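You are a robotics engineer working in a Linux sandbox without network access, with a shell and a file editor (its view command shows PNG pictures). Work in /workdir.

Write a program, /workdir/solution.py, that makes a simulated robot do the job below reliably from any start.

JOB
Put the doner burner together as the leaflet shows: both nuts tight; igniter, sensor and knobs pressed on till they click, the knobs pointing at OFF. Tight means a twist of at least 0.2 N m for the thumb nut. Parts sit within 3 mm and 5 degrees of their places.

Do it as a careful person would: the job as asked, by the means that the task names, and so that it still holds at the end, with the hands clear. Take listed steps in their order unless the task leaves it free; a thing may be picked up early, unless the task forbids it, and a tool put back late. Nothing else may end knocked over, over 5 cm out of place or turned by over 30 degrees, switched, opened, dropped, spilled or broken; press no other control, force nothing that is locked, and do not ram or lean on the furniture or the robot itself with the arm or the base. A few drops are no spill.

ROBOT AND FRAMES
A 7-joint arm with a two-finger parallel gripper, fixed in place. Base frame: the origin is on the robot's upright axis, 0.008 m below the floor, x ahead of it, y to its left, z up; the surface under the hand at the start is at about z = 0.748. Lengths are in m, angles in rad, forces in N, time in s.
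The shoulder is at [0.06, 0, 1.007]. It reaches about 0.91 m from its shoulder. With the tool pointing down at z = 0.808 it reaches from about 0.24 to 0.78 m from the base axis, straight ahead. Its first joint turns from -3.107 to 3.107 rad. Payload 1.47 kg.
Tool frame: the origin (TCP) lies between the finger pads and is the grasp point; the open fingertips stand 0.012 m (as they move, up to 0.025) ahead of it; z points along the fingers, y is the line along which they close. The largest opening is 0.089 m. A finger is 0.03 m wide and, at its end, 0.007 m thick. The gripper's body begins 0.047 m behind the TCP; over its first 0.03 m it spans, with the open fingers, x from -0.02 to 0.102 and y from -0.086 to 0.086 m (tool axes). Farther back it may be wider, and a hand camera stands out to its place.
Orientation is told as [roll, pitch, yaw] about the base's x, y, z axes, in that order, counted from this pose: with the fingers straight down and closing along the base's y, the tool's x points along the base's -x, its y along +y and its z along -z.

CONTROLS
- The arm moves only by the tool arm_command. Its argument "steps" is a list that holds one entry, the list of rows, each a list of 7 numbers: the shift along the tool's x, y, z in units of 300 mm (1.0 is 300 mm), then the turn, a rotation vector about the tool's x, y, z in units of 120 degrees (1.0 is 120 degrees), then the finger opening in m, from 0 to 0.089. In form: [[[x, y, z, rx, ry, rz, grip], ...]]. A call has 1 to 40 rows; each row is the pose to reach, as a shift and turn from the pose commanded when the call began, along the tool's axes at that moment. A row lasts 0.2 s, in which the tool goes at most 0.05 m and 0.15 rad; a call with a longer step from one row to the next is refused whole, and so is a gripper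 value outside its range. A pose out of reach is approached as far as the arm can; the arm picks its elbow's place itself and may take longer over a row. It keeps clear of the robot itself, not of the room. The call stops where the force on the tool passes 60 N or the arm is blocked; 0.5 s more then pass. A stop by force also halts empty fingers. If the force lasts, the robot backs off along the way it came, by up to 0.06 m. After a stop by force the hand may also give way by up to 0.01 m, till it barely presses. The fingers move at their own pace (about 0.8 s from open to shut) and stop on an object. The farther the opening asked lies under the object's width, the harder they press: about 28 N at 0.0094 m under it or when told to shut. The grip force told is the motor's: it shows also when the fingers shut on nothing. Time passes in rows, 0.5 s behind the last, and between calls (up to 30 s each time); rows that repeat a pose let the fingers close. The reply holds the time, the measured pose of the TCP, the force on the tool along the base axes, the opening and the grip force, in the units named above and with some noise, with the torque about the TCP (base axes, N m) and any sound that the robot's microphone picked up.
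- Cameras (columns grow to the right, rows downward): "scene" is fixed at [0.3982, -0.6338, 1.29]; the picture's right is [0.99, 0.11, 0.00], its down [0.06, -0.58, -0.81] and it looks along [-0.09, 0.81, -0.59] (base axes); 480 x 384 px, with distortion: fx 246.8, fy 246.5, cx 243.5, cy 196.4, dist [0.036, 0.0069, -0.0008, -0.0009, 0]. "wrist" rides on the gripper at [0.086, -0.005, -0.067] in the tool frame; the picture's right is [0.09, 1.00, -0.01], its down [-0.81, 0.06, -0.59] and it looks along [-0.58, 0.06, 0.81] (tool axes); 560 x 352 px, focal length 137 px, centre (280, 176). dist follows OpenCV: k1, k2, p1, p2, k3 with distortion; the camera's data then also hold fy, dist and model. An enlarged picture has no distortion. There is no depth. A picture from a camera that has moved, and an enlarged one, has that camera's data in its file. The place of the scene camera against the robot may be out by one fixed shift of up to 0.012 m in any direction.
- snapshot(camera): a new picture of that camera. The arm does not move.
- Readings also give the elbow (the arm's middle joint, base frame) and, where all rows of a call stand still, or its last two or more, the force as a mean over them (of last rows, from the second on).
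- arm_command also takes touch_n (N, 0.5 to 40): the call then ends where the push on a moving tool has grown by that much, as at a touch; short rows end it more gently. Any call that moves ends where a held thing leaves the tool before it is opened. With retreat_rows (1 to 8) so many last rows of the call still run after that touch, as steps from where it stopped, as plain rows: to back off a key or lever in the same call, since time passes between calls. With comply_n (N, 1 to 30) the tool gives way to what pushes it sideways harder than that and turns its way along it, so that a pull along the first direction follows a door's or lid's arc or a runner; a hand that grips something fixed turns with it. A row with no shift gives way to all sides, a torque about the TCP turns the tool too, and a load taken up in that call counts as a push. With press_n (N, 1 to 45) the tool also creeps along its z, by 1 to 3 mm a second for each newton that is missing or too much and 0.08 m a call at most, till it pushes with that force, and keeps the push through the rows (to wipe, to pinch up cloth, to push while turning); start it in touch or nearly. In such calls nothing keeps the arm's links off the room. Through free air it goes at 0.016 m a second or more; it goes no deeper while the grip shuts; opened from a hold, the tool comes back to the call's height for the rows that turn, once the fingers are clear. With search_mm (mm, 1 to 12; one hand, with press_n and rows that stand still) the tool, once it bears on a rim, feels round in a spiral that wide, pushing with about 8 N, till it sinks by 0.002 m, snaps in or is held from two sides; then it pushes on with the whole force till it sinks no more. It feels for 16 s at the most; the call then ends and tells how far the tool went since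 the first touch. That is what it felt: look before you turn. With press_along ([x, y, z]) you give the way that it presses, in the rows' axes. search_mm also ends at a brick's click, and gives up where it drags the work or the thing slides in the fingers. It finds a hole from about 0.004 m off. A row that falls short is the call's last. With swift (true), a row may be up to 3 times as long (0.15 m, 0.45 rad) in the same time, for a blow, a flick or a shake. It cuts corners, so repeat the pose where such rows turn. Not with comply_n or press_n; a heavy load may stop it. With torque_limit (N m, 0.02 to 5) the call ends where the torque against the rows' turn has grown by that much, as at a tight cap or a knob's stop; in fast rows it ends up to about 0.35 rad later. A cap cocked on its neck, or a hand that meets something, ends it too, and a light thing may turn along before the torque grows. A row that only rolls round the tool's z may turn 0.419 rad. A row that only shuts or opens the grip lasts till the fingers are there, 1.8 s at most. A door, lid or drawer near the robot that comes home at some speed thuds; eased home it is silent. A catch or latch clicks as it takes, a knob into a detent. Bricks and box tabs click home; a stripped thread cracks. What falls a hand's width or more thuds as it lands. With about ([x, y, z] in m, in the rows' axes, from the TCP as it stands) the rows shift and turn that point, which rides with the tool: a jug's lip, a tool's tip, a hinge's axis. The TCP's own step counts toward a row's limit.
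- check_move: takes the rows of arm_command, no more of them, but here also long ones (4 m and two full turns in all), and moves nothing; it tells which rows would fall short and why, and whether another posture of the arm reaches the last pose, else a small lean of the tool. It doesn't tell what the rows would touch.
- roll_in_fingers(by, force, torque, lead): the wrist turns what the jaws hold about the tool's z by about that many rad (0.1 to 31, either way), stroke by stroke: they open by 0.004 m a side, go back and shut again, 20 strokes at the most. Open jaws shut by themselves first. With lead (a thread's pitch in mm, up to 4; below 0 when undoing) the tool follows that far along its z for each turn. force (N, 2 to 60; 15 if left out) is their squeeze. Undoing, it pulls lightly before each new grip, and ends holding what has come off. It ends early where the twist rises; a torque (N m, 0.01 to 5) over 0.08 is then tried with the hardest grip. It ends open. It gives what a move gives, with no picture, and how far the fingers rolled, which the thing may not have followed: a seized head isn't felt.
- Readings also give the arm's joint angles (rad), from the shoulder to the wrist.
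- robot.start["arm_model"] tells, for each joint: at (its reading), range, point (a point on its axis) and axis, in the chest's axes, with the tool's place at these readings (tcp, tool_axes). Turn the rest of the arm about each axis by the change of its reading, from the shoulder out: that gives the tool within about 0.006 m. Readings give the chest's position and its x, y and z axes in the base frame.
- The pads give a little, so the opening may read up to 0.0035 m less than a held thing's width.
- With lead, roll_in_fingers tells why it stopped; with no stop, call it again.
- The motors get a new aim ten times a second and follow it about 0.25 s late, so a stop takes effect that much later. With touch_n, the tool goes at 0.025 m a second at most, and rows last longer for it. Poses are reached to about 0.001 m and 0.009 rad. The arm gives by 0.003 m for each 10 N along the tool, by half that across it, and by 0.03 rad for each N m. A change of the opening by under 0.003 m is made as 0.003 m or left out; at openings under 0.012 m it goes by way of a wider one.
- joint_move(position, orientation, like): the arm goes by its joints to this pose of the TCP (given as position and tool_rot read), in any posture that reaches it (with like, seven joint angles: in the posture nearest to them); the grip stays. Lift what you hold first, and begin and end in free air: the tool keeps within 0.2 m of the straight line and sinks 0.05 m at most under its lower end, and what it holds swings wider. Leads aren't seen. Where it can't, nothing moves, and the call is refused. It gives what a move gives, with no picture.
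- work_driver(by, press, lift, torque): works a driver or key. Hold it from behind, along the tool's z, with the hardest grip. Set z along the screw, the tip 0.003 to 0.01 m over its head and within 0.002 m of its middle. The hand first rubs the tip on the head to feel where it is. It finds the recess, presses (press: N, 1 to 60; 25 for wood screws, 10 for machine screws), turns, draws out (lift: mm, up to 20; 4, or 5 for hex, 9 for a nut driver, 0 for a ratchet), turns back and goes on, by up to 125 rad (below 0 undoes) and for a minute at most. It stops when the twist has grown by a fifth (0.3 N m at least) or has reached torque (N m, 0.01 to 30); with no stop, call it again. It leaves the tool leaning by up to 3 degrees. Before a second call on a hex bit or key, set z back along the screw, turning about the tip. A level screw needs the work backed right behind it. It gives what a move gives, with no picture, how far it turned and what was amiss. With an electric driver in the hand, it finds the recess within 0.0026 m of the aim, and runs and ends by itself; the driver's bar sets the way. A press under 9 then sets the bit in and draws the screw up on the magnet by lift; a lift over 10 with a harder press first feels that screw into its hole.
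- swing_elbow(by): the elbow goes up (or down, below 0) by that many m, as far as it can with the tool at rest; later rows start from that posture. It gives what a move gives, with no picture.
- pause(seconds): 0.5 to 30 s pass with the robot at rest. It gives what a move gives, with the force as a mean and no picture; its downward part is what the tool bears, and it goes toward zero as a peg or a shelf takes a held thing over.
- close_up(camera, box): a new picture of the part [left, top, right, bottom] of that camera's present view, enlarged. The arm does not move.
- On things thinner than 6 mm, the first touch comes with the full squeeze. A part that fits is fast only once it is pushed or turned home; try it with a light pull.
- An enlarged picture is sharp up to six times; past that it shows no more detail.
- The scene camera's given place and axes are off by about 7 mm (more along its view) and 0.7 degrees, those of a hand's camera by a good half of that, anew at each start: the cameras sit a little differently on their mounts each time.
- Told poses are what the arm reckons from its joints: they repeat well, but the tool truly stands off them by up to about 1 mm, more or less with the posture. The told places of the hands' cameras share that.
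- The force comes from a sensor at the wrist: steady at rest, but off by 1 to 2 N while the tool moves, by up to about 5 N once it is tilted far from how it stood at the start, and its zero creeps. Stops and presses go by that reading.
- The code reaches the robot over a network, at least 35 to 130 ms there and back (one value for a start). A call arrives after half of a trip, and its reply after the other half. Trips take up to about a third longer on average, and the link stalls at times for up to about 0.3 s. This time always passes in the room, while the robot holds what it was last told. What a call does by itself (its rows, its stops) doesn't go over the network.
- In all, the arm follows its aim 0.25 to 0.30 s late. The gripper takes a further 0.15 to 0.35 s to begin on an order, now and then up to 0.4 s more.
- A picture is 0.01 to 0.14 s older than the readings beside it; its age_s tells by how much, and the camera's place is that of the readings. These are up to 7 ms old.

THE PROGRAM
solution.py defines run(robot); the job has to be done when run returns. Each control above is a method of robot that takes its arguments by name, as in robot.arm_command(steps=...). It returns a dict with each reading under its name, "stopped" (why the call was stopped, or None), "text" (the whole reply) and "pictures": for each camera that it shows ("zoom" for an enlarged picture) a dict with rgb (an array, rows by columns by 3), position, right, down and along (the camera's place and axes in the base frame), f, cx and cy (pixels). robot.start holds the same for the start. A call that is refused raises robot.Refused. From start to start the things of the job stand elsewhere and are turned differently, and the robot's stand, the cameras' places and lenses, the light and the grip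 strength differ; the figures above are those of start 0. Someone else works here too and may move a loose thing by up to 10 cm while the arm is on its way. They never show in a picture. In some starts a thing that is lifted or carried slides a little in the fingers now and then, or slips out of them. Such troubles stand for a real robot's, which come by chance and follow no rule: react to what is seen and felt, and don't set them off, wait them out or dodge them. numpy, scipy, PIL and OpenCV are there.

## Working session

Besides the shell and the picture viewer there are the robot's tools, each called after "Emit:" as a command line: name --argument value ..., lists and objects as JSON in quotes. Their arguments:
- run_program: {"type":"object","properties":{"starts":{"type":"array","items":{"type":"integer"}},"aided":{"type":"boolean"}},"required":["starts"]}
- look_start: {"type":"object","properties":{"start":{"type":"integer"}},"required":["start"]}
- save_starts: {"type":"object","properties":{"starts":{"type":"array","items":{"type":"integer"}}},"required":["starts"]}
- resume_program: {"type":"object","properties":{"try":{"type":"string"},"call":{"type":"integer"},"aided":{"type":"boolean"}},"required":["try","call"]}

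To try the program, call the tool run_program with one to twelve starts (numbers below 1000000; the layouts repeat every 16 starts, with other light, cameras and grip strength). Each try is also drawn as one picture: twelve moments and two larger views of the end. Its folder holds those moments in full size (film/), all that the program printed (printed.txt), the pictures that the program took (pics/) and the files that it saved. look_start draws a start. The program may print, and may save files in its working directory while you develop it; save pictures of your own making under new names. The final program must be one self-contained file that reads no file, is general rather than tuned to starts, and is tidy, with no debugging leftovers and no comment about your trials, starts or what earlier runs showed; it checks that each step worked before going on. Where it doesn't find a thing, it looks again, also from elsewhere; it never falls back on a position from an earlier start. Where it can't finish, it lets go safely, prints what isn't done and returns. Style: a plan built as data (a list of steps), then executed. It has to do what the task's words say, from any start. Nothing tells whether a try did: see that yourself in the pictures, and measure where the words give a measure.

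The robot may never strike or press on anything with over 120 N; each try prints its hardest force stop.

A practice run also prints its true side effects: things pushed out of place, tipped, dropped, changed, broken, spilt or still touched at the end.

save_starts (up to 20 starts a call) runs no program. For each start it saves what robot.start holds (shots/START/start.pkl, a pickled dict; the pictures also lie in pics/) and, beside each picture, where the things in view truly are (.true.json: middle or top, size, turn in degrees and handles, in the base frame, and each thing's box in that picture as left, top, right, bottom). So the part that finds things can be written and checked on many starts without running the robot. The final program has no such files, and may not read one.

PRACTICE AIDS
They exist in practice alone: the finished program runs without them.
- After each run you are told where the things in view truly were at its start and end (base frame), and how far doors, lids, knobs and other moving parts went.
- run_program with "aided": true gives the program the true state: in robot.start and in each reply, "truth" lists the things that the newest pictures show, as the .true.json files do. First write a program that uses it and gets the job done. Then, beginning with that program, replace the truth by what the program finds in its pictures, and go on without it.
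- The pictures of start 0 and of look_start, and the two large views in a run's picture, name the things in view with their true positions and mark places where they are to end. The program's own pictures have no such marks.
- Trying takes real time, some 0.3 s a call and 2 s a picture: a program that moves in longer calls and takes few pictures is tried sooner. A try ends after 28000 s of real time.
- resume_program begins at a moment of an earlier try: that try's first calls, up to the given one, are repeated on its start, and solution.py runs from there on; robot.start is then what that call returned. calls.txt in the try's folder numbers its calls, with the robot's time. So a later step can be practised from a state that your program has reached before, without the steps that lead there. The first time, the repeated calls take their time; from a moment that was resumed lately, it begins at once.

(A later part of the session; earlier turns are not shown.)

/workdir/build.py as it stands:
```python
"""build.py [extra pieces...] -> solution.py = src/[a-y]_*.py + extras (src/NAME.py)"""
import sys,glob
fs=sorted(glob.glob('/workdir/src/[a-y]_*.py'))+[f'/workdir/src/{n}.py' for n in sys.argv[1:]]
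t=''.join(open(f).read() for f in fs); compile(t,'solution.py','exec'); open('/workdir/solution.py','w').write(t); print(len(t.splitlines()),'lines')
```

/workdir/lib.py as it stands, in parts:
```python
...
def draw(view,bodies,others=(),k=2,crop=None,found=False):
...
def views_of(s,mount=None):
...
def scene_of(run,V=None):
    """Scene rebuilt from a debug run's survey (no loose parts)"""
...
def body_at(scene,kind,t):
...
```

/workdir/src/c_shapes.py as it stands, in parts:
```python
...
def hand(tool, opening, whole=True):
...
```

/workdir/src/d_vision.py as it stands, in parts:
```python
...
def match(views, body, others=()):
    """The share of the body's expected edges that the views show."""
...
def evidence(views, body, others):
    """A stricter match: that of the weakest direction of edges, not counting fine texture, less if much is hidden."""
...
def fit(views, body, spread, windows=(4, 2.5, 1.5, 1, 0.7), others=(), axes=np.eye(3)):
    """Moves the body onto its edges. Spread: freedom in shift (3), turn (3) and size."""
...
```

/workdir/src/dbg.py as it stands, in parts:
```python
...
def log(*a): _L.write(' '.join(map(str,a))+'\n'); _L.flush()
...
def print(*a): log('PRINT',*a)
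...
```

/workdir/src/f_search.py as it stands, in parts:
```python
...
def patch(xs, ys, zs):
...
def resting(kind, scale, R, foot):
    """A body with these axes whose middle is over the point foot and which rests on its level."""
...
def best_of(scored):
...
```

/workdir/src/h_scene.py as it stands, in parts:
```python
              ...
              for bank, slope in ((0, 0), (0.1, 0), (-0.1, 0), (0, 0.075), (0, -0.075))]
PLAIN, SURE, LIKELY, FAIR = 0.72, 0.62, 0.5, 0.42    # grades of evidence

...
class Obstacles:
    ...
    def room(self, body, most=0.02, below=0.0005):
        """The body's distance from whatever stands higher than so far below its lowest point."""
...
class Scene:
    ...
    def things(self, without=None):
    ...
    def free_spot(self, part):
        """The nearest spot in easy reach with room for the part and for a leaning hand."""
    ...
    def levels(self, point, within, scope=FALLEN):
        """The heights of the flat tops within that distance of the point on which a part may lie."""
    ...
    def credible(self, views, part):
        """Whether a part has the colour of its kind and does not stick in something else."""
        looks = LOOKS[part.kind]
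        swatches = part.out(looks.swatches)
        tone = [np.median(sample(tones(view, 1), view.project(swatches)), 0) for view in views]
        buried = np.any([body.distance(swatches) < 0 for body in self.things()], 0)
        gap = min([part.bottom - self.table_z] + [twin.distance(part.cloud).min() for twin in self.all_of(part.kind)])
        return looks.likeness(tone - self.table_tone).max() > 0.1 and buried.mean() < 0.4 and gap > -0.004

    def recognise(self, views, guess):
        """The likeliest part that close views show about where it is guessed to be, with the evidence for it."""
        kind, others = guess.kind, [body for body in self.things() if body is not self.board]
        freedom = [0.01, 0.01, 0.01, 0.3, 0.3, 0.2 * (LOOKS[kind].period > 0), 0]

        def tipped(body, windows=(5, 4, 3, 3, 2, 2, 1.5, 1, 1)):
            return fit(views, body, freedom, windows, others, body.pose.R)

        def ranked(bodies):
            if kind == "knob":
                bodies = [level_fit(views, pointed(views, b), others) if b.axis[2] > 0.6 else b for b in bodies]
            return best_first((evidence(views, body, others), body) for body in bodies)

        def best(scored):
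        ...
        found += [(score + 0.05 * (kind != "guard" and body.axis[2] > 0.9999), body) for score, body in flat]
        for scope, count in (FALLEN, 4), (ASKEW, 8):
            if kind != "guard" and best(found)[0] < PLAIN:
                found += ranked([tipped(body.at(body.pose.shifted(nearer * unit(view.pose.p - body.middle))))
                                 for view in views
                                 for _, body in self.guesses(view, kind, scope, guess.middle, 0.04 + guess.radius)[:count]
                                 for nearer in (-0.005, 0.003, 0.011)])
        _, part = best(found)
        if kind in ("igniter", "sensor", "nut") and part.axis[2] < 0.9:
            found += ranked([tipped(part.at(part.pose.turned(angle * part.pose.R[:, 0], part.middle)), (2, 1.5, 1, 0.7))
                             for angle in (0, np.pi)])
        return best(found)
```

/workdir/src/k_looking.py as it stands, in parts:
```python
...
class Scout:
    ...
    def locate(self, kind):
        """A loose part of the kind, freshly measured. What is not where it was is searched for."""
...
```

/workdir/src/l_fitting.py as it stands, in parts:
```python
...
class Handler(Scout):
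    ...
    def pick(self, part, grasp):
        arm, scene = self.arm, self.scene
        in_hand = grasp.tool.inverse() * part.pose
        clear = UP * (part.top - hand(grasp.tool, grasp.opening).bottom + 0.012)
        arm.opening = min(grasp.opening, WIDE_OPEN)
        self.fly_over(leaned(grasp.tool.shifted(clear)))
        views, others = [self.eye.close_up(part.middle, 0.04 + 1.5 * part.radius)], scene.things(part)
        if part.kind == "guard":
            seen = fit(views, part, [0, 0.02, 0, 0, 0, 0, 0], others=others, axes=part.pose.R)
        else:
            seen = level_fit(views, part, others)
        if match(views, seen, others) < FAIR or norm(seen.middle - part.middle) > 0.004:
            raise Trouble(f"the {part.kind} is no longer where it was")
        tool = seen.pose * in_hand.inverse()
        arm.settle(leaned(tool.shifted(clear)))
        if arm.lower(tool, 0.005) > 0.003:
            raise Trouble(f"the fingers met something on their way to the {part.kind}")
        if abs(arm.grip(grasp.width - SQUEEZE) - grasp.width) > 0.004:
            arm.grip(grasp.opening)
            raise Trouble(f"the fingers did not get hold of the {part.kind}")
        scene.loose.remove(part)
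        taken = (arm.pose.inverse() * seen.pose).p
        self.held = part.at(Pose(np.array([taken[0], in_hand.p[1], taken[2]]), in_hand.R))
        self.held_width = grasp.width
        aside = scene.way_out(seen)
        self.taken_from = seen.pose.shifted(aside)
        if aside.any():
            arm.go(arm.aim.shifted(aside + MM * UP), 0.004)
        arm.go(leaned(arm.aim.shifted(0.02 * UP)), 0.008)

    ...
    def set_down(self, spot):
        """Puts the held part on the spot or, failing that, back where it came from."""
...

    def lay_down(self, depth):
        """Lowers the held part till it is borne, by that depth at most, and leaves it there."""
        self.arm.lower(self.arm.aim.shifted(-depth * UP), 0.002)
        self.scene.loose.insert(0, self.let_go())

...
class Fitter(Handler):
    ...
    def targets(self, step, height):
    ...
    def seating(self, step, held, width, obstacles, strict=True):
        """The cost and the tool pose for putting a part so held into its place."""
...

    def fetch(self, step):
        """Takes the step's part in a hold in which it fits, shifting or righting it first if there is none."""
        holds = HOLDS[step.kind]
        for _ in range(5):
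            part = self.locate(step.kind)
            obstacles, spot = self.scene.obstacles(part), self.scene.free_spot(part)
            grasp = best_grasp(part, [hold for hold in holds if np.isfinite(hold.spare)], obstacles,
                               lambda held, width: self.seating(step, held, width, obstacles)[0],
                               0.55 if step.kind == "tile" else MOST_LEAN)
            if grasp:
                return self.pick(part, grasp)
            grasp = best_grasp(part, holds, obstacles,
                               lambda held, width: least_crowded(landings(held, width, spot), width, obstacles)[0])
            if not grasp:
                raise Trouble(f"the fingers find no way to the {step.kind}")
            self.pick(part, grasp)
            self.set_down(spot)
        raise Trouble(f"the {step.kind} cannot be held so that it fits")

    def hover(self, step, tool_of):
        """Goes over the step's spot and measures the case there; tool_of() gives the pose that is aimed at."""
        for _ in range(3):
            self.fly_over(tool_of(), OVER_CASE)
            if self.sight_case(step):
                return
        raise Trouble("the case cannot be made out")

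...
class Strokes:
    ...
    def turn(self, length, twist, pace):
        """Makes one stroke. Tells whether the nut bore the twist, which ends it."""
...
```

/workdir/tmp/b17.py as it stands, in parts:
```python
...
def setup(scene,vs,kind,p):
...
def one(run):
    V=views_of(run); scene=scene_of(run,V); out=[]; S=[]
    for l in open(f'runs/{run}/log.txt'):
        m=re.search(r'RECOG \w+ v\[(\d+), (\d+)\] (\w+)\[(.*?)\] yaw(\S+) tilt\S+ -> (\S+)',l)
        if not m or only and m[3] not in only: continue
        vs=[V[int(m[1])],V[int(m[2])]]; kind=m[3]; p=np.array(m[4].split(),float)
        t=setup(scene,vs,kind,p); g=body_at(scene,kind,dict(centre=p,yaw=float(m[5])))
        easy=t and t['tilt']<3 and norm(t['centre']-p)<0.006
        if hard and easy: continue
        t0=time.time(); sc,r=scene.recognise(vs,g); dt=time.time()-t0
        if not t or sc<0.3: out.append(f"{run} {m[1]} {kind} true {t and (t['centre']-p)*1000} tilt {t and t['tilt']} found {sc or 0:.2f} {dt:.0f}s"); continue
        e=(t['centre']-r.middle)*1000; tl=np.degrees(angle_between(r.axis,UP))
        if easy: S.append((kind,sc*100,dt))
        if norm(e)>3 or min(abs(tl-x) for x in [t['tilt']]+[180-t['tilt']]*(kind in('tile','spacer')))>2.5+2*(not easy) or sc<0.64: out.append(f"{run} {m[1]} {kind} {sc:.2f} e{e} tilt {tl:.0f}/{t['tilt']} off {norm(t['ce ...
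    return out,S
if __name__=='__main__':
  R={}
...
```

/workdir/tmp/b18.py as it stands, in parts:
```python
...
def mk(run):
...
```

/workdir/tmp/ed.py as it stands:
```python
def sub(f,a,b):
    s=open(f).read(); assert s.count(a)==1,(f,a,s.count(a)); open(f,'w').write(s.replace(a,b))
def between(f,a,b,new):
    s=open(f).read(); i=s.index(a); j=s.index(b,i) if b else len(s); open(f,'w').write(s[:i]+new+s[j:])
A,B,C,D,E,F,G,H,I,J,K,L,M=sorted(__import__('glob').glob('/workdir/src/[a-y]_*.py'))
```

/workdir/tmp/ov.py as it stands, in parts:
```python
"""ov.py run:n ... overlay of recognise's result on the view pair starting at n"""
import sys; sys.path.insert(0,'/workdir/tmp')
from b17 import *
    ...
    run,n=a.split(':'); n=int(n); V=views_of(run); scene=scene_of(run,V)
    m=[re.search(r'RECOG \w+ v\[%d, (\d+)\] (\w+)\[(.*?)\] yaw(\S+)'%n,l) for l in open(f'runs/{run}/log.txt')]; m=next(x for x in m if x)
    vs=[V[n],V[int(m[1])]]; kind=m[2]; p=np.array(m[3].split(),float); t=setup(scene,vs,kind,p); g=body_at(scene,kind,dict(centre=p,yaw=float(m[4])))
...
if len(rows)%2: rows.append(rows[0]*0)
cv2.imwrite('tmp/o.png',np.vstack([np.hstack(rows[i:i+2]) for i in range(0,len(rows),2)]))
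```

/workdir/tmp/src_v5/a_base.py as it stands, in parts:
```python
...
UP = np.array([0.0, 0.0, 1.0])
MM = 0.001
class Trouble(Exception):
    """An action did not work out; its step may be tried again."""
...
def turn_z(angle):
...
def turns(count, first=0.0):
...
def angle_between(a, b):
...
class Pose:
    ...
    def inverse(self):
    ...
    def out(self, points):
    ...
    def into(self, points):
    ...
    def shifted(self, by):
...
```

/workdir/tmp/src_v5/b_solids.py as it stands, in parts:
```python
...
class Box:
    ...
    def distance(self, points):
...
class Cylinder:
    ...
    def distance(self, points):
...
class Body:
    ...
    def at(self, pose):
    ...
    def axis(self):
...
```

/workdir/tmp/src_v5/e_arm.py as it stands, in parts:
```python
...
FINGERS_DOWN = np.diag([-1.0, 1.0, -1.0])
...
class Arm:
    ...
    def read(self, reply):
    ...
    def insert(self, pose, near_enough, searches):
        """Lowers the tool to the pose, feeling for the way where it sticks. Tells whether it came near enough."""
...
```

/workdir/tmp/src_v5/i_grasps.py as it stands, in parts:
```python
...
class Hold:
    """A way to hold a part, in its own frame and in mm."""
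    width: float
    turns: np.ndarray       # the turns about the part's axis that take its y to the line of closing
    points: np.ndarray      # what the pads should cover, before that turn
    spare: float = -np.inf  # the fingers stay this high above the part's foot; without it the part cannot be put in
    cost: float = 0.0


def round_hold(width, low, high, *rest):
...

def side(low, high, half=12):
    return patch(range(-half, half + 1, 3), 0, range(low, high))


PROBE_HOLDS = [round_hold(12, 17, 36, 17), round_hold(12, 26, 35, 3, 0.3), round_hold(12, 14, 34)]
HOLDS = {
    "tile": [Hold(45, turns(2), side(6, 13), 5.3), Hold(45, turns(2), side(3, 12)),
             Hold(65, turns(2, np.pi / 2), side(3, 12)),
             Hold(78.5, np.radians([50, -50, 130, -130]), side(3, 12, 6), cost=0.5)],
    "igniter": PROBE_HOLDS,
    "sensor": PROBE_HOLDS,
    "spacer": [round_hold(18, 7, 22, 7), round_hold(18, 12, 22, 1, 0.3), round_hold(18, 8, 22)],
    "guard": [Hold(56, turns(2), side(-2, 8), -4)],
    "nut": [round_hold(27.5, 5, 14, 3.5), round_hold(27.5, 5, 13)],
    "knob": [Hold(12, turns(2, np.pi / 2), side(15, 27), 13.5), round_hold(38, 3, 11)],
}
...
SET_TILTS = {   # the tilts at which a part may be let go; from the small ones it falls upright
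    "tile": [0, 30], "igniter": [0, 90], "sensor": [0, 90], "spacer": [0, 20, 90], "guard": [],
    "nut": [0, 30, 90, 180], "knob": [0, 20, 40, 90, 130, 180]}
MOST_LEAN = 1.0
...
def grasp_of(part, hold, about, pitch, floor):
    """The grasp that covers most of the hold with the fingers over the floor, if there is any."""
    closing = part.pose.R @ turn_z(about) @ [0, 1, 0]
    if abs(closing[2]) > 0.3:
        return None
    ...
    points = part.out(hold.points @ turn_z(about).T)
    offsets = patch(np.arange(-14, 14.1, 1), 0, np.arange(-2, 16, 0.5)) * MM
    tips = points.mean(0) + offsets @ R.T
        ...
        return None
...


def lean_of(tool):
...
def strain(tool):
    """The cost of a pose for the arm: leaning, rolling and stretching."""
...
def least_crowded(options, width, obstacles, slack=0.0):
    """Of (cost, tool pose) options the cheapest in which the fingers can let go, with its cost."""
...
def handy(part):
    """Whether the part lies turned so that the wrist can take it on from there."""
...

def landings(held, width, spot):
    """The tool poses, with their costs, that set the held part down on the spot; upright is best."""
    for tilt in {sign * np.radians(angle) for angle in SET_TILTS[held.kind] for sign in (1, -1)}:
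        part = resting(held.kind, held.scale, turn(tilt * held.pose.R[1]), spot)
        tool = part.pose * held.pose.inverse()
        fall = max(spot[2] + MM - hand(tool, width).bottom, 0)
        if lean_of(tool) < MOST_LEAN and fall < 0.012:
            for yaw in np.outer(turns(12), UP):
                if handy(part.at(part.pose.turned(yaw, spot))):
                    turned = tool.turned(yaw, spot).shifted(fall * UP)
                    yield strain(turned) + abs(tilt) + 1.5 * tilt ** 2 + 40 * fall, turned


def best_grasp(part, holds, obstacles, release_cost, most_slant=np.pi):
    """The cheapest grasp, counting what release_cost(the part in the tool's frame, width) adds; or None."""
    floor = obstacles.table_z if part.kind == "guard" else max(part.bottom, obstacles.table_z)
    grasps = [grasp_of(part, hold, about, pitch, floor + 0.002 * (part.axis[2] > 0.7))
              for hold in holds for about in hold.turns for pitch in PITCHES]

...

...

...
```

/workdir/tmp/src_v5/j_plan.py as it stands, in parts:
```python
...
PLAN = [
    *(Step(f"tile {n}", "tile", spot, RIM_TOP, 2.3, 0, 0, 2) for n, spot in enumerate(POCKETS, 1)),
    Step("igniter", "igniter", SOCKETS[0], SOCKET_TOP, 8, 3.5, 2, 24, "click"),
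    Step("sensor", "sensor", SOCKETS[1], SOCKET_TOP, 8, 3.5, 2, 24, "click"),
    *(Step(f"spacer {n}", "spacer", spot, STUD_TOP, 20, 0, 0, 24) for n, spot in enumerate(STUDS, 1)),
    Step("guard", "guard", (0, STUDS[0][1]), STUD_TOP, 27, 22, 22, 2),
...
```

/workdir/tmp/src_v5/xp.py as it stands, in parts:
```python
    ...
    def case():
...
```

```bash
cd /workdir; grep -hE "RECOG inspect.*-> (igniter|sensor).*tilt(8[5-9]|9[0-5]) 0" runs/025_start*/log.txt -H | sed -E 's/runs\/(025_start[0-9]+).*v\[([0-9]+),.*-> ([a-z]+).*tilt[0-9]+ (0\.[0-9]+) .*/\1:\2 \3 \4/' | tr '\n' ';'; cat > tmp/c3.py <<'EOF'
import sys; sys.path.insert(0,'/workdir/tmp')
from b17 import *
def get(a):
    run,n=a.split(':'); n=int(n); V=views_of(run); scene=scene_of(run,V)
    m=next(x for x in (re.search(r'RECOG \w+ v\[%d, (\d+)\] (\w+)\[(.*?)\] yaw(\S+)'%n,l) for l in open(f'runs/{run}/log.txt')) if x)
    vs=[V[n],V[int(m[1])]]; kind=m[2]; p=np.array(m[3].split(),float); t=setup(scene,vs,kind,p)
    return scene,vs,body_at(scene,kind,dict(centre=p,yaw=float(m[4]))),t
if __name__=='__main__':
  for a in '024_start49:35 024_start49:71 024_start56:29 024_start56:65 024_start56:70'.split():
    scene,vs,g,t=get(a); others=[b for b in scene.things() if b is not scene.board]; b=body_at(scene,'tile',t)
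    e,f=best_of((evidence(vs,f,others),f) for s in patch([-1,0,1],[-1,0,1],[-1.5,0,1.5]) for f in [fit(vs,b.at(b.pose.shifted(s*MM)),[.002,.002,.002,0,0,.02,0],(1,0.7,0.7),others)])
    print(a,'%.2f'%e,(t['centre']-f.middle)*1000,(f.bottom-scene.table_z)*1000,scene.scale)
EOF
python3 tmp/c3.py
```

```text
025_start64:83 igniter 0.79;025_start64:95 sensor 0.81;025_start64:99 sensor 0.74;025_start65:83 igniter 0.75;025_start65:85 igniter 0.75;025_start65:87 igniter 0.79;025_start65:89 igniter 0.76;025_start65:91 igniter 0.75;025_start65:96 sensor 0.74;025_start66:95 sensor 0.84;025_start66:97 sensor 0.81;025_start66:99 sensor 0.84;025_start66:101 sensor 0.83;025_start67:117 sensor 0.72;025_start68:88 igniter 0.81;024_start49:35 0.70 [1.3 0.2 0.6] 1.1002750929576255 0.9389643377864124
024_start49:71 0.55 [0.4 1.9 2.2] -0.47846336957391156 0.9389643377864124
024_start56:29 0.65 [-0.2 -0.4 -2.6] 2.0334433827615683 0.9593644795097724
024_start56:65 0.65 [-0.5 -0.7 -2.5] 1.8904680911840943 0.9593644795097724
024_start56:70 0.69 [-0.1  0.3 -1.3] 43.72176769577174 0.9593644795097724
```

```bash
cd /workdir && cat > tmp/c4.py <<'EOF'
from c3 import *
ims=[]
for a in '024_start49:35 024_start49:71 024_start56:29'.split():
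    scene,vs,g,t=get(a); others=[b for b in scene.things() if b is not scene.board]; b=body_at(scene,'tile',t); print(t)
    e,f=best_of((evidence(vs,f,others),f) for s in patch([-1,0,1],[-1,0,1],[-1.5,0,1.5]) for f in [fit(vs,b.at(b.pose.shifted(s*MM)),[.002,.002,.002,0,0,.02,0],(1,0.7,0.7),others)])
    ims+=[sq(draw(v,[f],k=2,crop=0.085),440) for v in vs]
G=[]
for a in '025_start64:83 025_start64:95 025_start64:99 025_start65:85 025_start65:96 025_start66:95 025_start67:117 025_start68:88'.split():
    scene,vs,g,t=get(a); e,f=scene.recognise(vs,g); G.append((a,f.kind,f.pose.p,f.pose.R)); print(a,'%.2f'%e)
    if a[-5:] in('64:83','64:95','68:88'): ims+=[sq(draw(v,[f],k=3,crop=0.06),440) for v in vs]
pickle.dump(G,open('tmp/lying.pkl','wb'))
cv2.imwrite('tmp/o.png',np.vstack([np.hstack(ims[i:i+4]) for i in range(0,12,4)]))
EOF
python3 tmp/c4.py
```

```text
{'name': 'burner tile', 'centre': [0.461, 0.592, 0.743], 'size': [0.061, 0.042, 0.012], 'yaw': -130.0, 'tilt': 0, 'foot_top_z': [0.737, 0.749]}
{'name': 'burner tile', 'centre': [0.491, 0.506, 0.743], 'size': [0.061, 0.042, 0.012], 'yaw': -106.0, 'tilt': 0, 'foot_top_z': [0.737, 0.749]}
{'name': 'burner tile', 'centre': [0.467, 0.629, 0.755], 'size': [0.063, 0.043, 0.013], 'yaw': 122.0, 'tilt': 0, 'foot_top_z': [0.749, 0.762]}
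025_start64:83 0.68
025_start64:95 0.72
025_start64:99 0.71
025_start65:85 0.59
025_start65:96 0.72
025_start66:95 0.72
025_start67:117 0.71
025_start68:88 0.67
```

View /workdir/tmp/o.png

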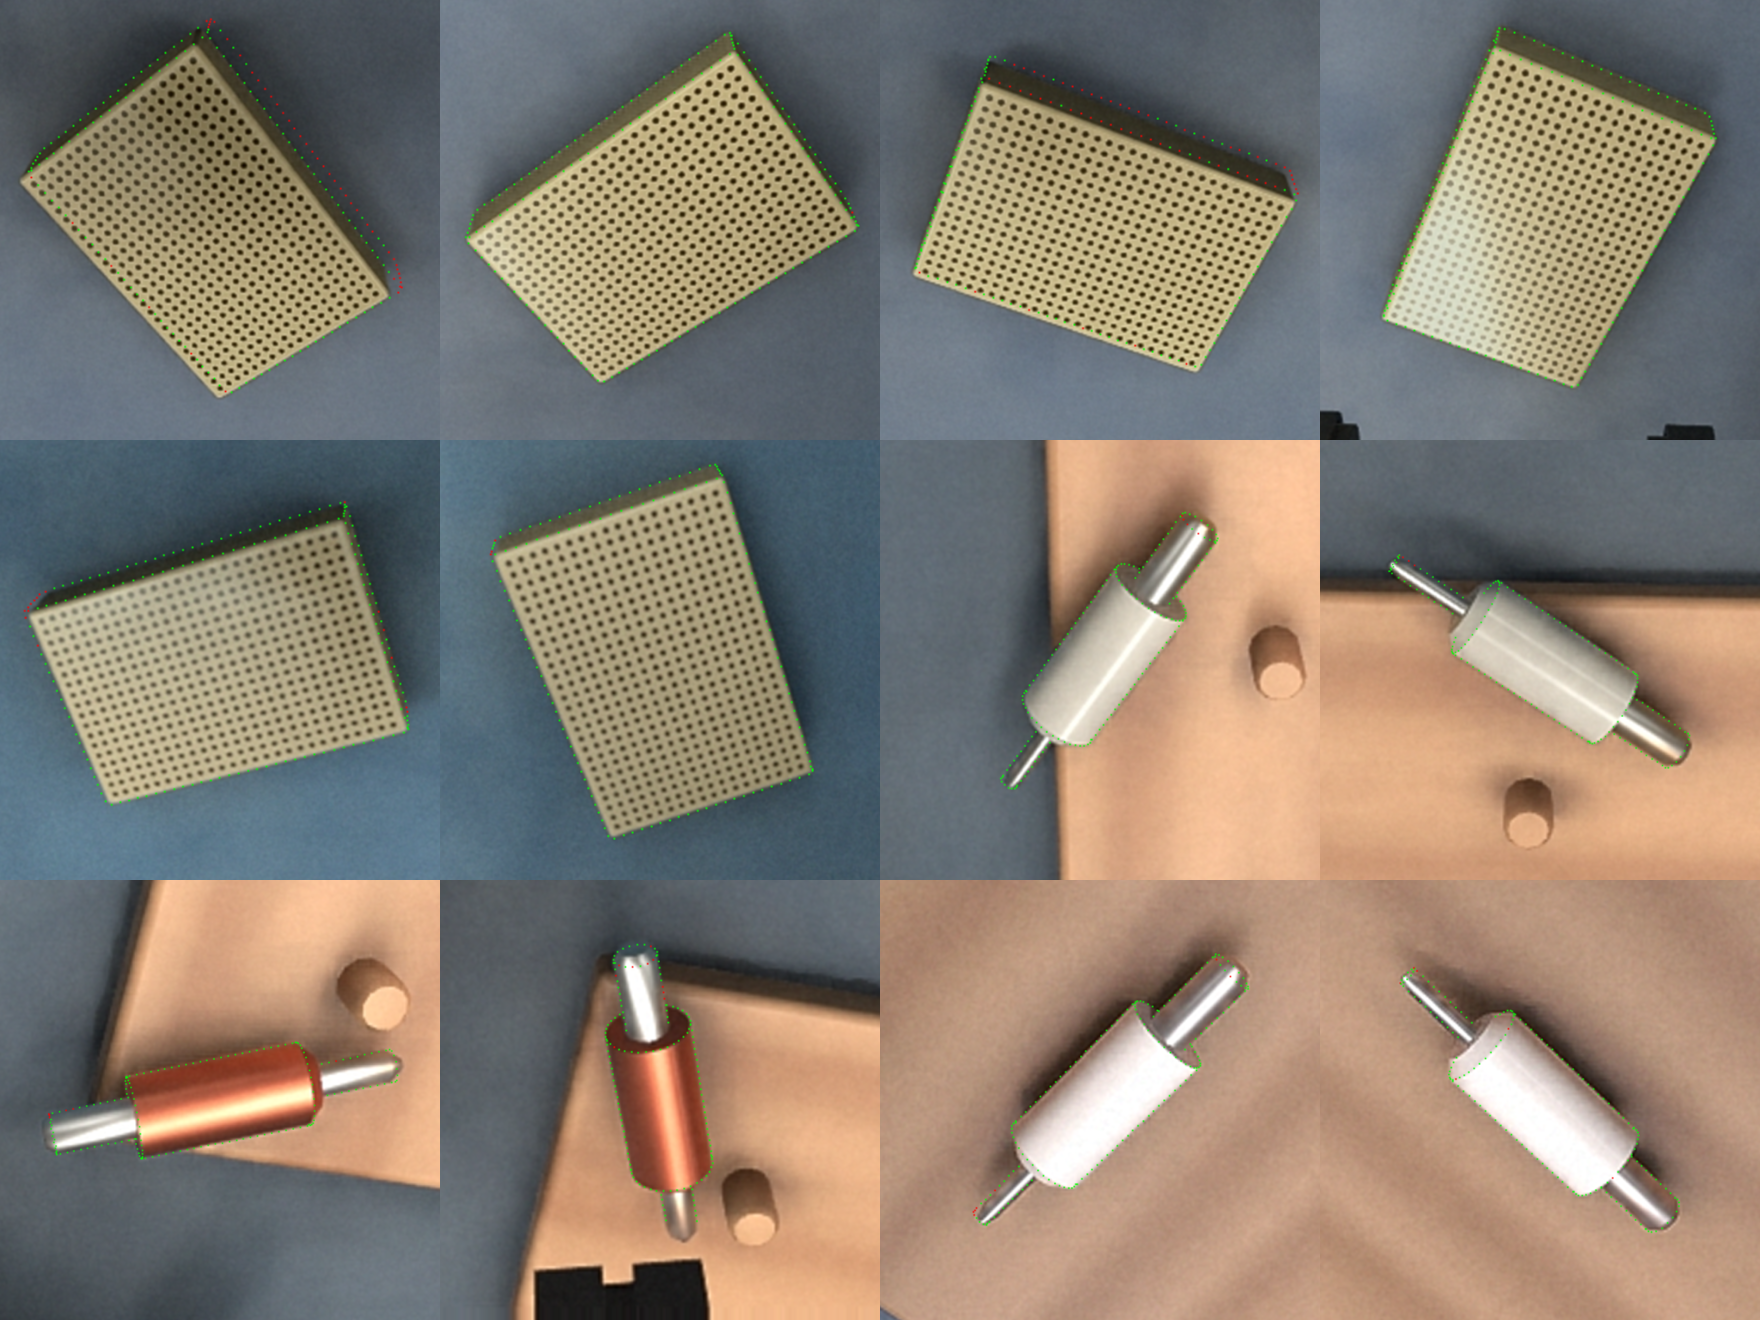

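```bash
cd /workdir && python3 - <<'EOF'
exec(open('/workdir/tmp/ed.py').read())
sub(H,"PLAIN, SURE, LIKELY, FAIR = 0.72, 0.62, 0.5, 0.42    # grades of evidence",
'''WAISTS = {"igniter": 24, "sensor": 24, "nut": 9}    # turned over about this height they look much the same
FULL_EVIDENCE = {"tile": 0.85, "igniter": 0.72, "sensor": 0.8, "spacer": 0.88, "guard": 0.67, "nut": 0.86, "knob": 0.82}
PLAIN, SURE, LIKELY, FAIR = 0.88, 0.76, 0.6, 0.5    # grades, as shares of the full evidence''')
sub(L,"match(views, seen, others) < FAIR ","match(views, seen, others) < 0.42 ")
sub(H,"(evidence(views, body, others), body)","(evidence(views, body, others) / FULL_EVIDENCE[kind], body)")
sub(H,"with the evidence for it.","with its grade.")
between(H,'''        if kind in ("igniter", "sensor", "nut")''',None,'''        if kind == "nut" or kind in WAISTS and part.axis[2] < 0.9:
            ways = [part.pose.turned(angle * part.pose.R[:, 0], part.out([0, 0, WAISTS[kind]])) for angle in turns(2)]
            found += ranked([tipped(part.at(pose), (2, 1.5, 1, 0.7)) for pose in ways])
        return best(found)
''')
sub(H,"gap > -0.004","gap > -0.0035")
sub(I,'''    turns: np.ndarray       # the turns about the part's axis that take its y to the line of closing
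    points: np.ndarray      # what the pads should cover, before that turn
    spare: float = -np.inf  # the fingers stay this high above the part's foot; without it the part cannot be put in
    cost: float = 0.0
''','''    turns: np.ndarray       # the turns about the part's axis in which it may be taken
    points: np.ndarray      # what the pads should cover, before that turn
    spare: float = -np.inf  # the fingers stay this high above the part's foot; without it the part cannot be put in
    cost: float = 0.0
    line: tuple = (0, 1, 0)     # along which the fingers close, before that turn
    aside: float = 0.0          # how far the fingers keep off the middle
''')
sub(I,'''def side(low''','''def end_holds(length):
    return [Hold(length, turns(1), patch(0, 0, length / 2), cost=0.6, line=(0, 0, way)) for way in (1, -1)]


def off_centre(holds):
    """The holds shifted along the pads, for parts that lie close to something."""
    return [replace(hold, aside=aside, cost=hold.cost + abs(aside) / 40)
            for hold in holds for aside in (-7, 7, -12, 12, -19, 19)]


def side(low''')
sub(I,"round_hold(12, 14, 34)]","round_hold(12, 14, 34), *end_holds(51)]")
sub(I,"round_hold(18, 8, 22)],","round_hold(18, 8, 22), *end_holds(22)],")
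sub(I,"round_hold(27.5, 5, 13)],","round_hold(27.5, 5, 13), *end_holds(14)],")
sub(I,"round_hold(38, 3, 11)],","round_hold(38, 3, 11), *end_holds(28)],")
sub(I,"turn_z(about) @ [0, 1, 0]","turn_z(about) @ hold.line")
sub(I,"patch(np.arange(-14, 14.1, 1), 0,","patch(hold.aside or range(-14, 15), 0,")
between(I,"def landings(","def best_grasp(",'''def landings(held, width, spot):
    """The tool poses, with their costs, that set the held part down on the spot; upright is best."""
    if abs(held.axis[1]) > 0.9:
        lies = [FINGERS_DOWN @ held.pose.R]
    else:
        tilts = {sign * np.radians(angle) for angle in SET_TILTS[held.kind] for sign in (1, -1)}
        lies = [turn(tilt * held.pose.R[1]) for tilt in tilts]
    for part in (resting(held.kind, held.scale, R, spot) for R in lies):
        tool, tilt = part.pose * held.pose.inverse(), angle_between(part.axis, UP)
        fall = max(spot[2] + MM - hand(tool, width).bottom, 0)
        if lean_of(tool) < MOST_LEAN and fall < 0.012:
            for yaw in np.outer(turns(12), UP):
                if handy(part.at(part.pose.turned(yaw, spot))):
                    turned = tool.turned(yaw, spot).shifted(fall * UP)
                    yield strain(turned) + tilt + 1.5 * tilt ** 2 + 40 * fall, turned


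''')
between(L,"    def fetch(","    def hover(",'''    def fetch(self, step):
        """Takes the step's part in a hold in which it fits, shifting or righting it first if there is none."""
        holds = [hold for hold in HOLDS[step.kind] if np.isfinite(hold.spare)]
        for _ in range(5):
            part = self.locate(step.kind)
            obstacles = self.scene.obstacles(part)
            grasp = best_grasp(part, holds, obstacles, lambda held, width: self.seating(step, held, width, obstacles)[0],
                               0.55 if step.kind == "tile" else MOST_LEAN)
            if grasp:
                return self.pick(part, grasp)
            self.shift(part)
        raise Trouble(f"the {step.kind} cannot be held so that it fits")

''')
sub(L,'''    def lay_down(self''','''    def shift(self, part):
        """Moves a loose part to a free spot, righting it as far as the wrist can."""
        obstacles, spot = self.scene.obstacles(part), self.scene.free_spot(part)
        for holds in (HOLDS[part.kind], off_centre(HOLDS[part.kind])):
            grasp = best_grasp(part, holds, obstacles,
                               lambda held, width: least_crowded(landings(held, width, spot), width, obstacles)[0])
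            if grasp:
                self.pick(part, grasp)
                return self.set_down(spot)
        raise Trouble(f"the fingers find no way to the {part.kind}")

    def lay_down(self''')
EOF
cat > tmp/b23.py <<'EOF'
"""share of parts lying tight against things that can be taken"""
from b18 import *
def one(i):
    rng=np.random.default_rng(i); sc=F.scene
    kind,tilts=[('tile',[0]),('sensor',[90]),('spacer',[0,90,90]),('nut',[0,180]),('knob',[0,130])][i%5]
    first=[s.kind for s in PLAN].index(kind)+(2 if kind=='tile' else 0)
    sc.fitted={s:sc.case.pose.inverse()*F.targets(s,s.home)[0] for s in PLAN[:first]}
    sc.loose=[b for b in LOOSE if b.kind not in {s.kind for s in PLAN[:first]}]
    ob=sc.obstacles()
    while True:
        p=sc.case.pose.out([rng.uniform(-.25,.35),rng.uniform(-.25,.07),0]); lv=sc.levels(p,0); p[2]=max(lv)
        part=resting(kind,sc.scale,turn_z(rng.uniform(0,7))@turn([np.radians(rng.choice(tilts)),0,0]),p)
        r=ob.room(part,below=-0.002)
        if 0<r<0.004 and min(b.distance(part.cloud).min() for b in sc.things())>-0.0007 and sc.levels(p,0.01)==lv: break
    spot=sc.free_spot(part); t0=time.time()
    for n,holds in enumerate(([h for h in HOLDS[kind] if h.line[1]],HOLDS[kind],off_centre(HOLDS[kind]),None)):
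        if not holds or best_grasp(part,holds,ob,lambda h,w:least_crowded(landings(h,w,spot),w,ob)[0]): break
    near=sorted((round(part.distance(b.cloud).min()*1000),b.kind) for b in sc.things())[:2]
    return kind,n,round(time.time()-t0),sc.case.into(part.middle).round().tolist(),round(np.degrees(angle_between(part.axis,UP))),near
F=mk(sys.argv[1]); LOOSE=F.scene.loose
with Pool(2) as p: R=p.map(one,range(100),1)
for k in ('tile','sensor','spacer','nut','knob'): print(k,np.bincount([r[1] for r in R if r[0]==k],minlength=4),max(r[2] for r in R if r[0]==k))
for r in R:
    if r[1]==3: print(r)
EOF
time python3 tmp/b23.py 024_start48
```

```text
tile [19  0  1  0] 3
sensor [10  6  1  3] 5
spacer [15  1  2  2] 11
nut [17  0  3  0] 26
knob [18  0  1  1] 11
('spacer', 3, 7, [154.0, -90.0, -35.0], 90, [(3, 'case'), (13, 'guard')])
('spacer', 3, 10, [43.0, -95.0, -35.0], 90, [(1, 'rest'), (9, 'case')])
('sensor', 3, 4, [45.0, -6.0, 6.0], 90, [(0, 'case'), (3, 'tile')])
('sensor', 3, 4, [179.0, -116.0, -38.0], 90, [(3, 'spacer'), (15, 'guard')])
('knob', 3, 5, [123.0, -93.0, -22.0], 130, [(3, 'case'), (55, 'rest')])
('sensor', 3, 5, [197.0, -16.0, -38.0], 90, [(1, 'case'), (3, 'board')])
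real	2m13.940s
user	4m17.202s
sys	0m0.283s
```

```bash
cd /workdir
python3 build.py dbg drop; rm -rf tmp/src_v6; cp -r src tmp/src_v6
```

```text
2048 lines
```

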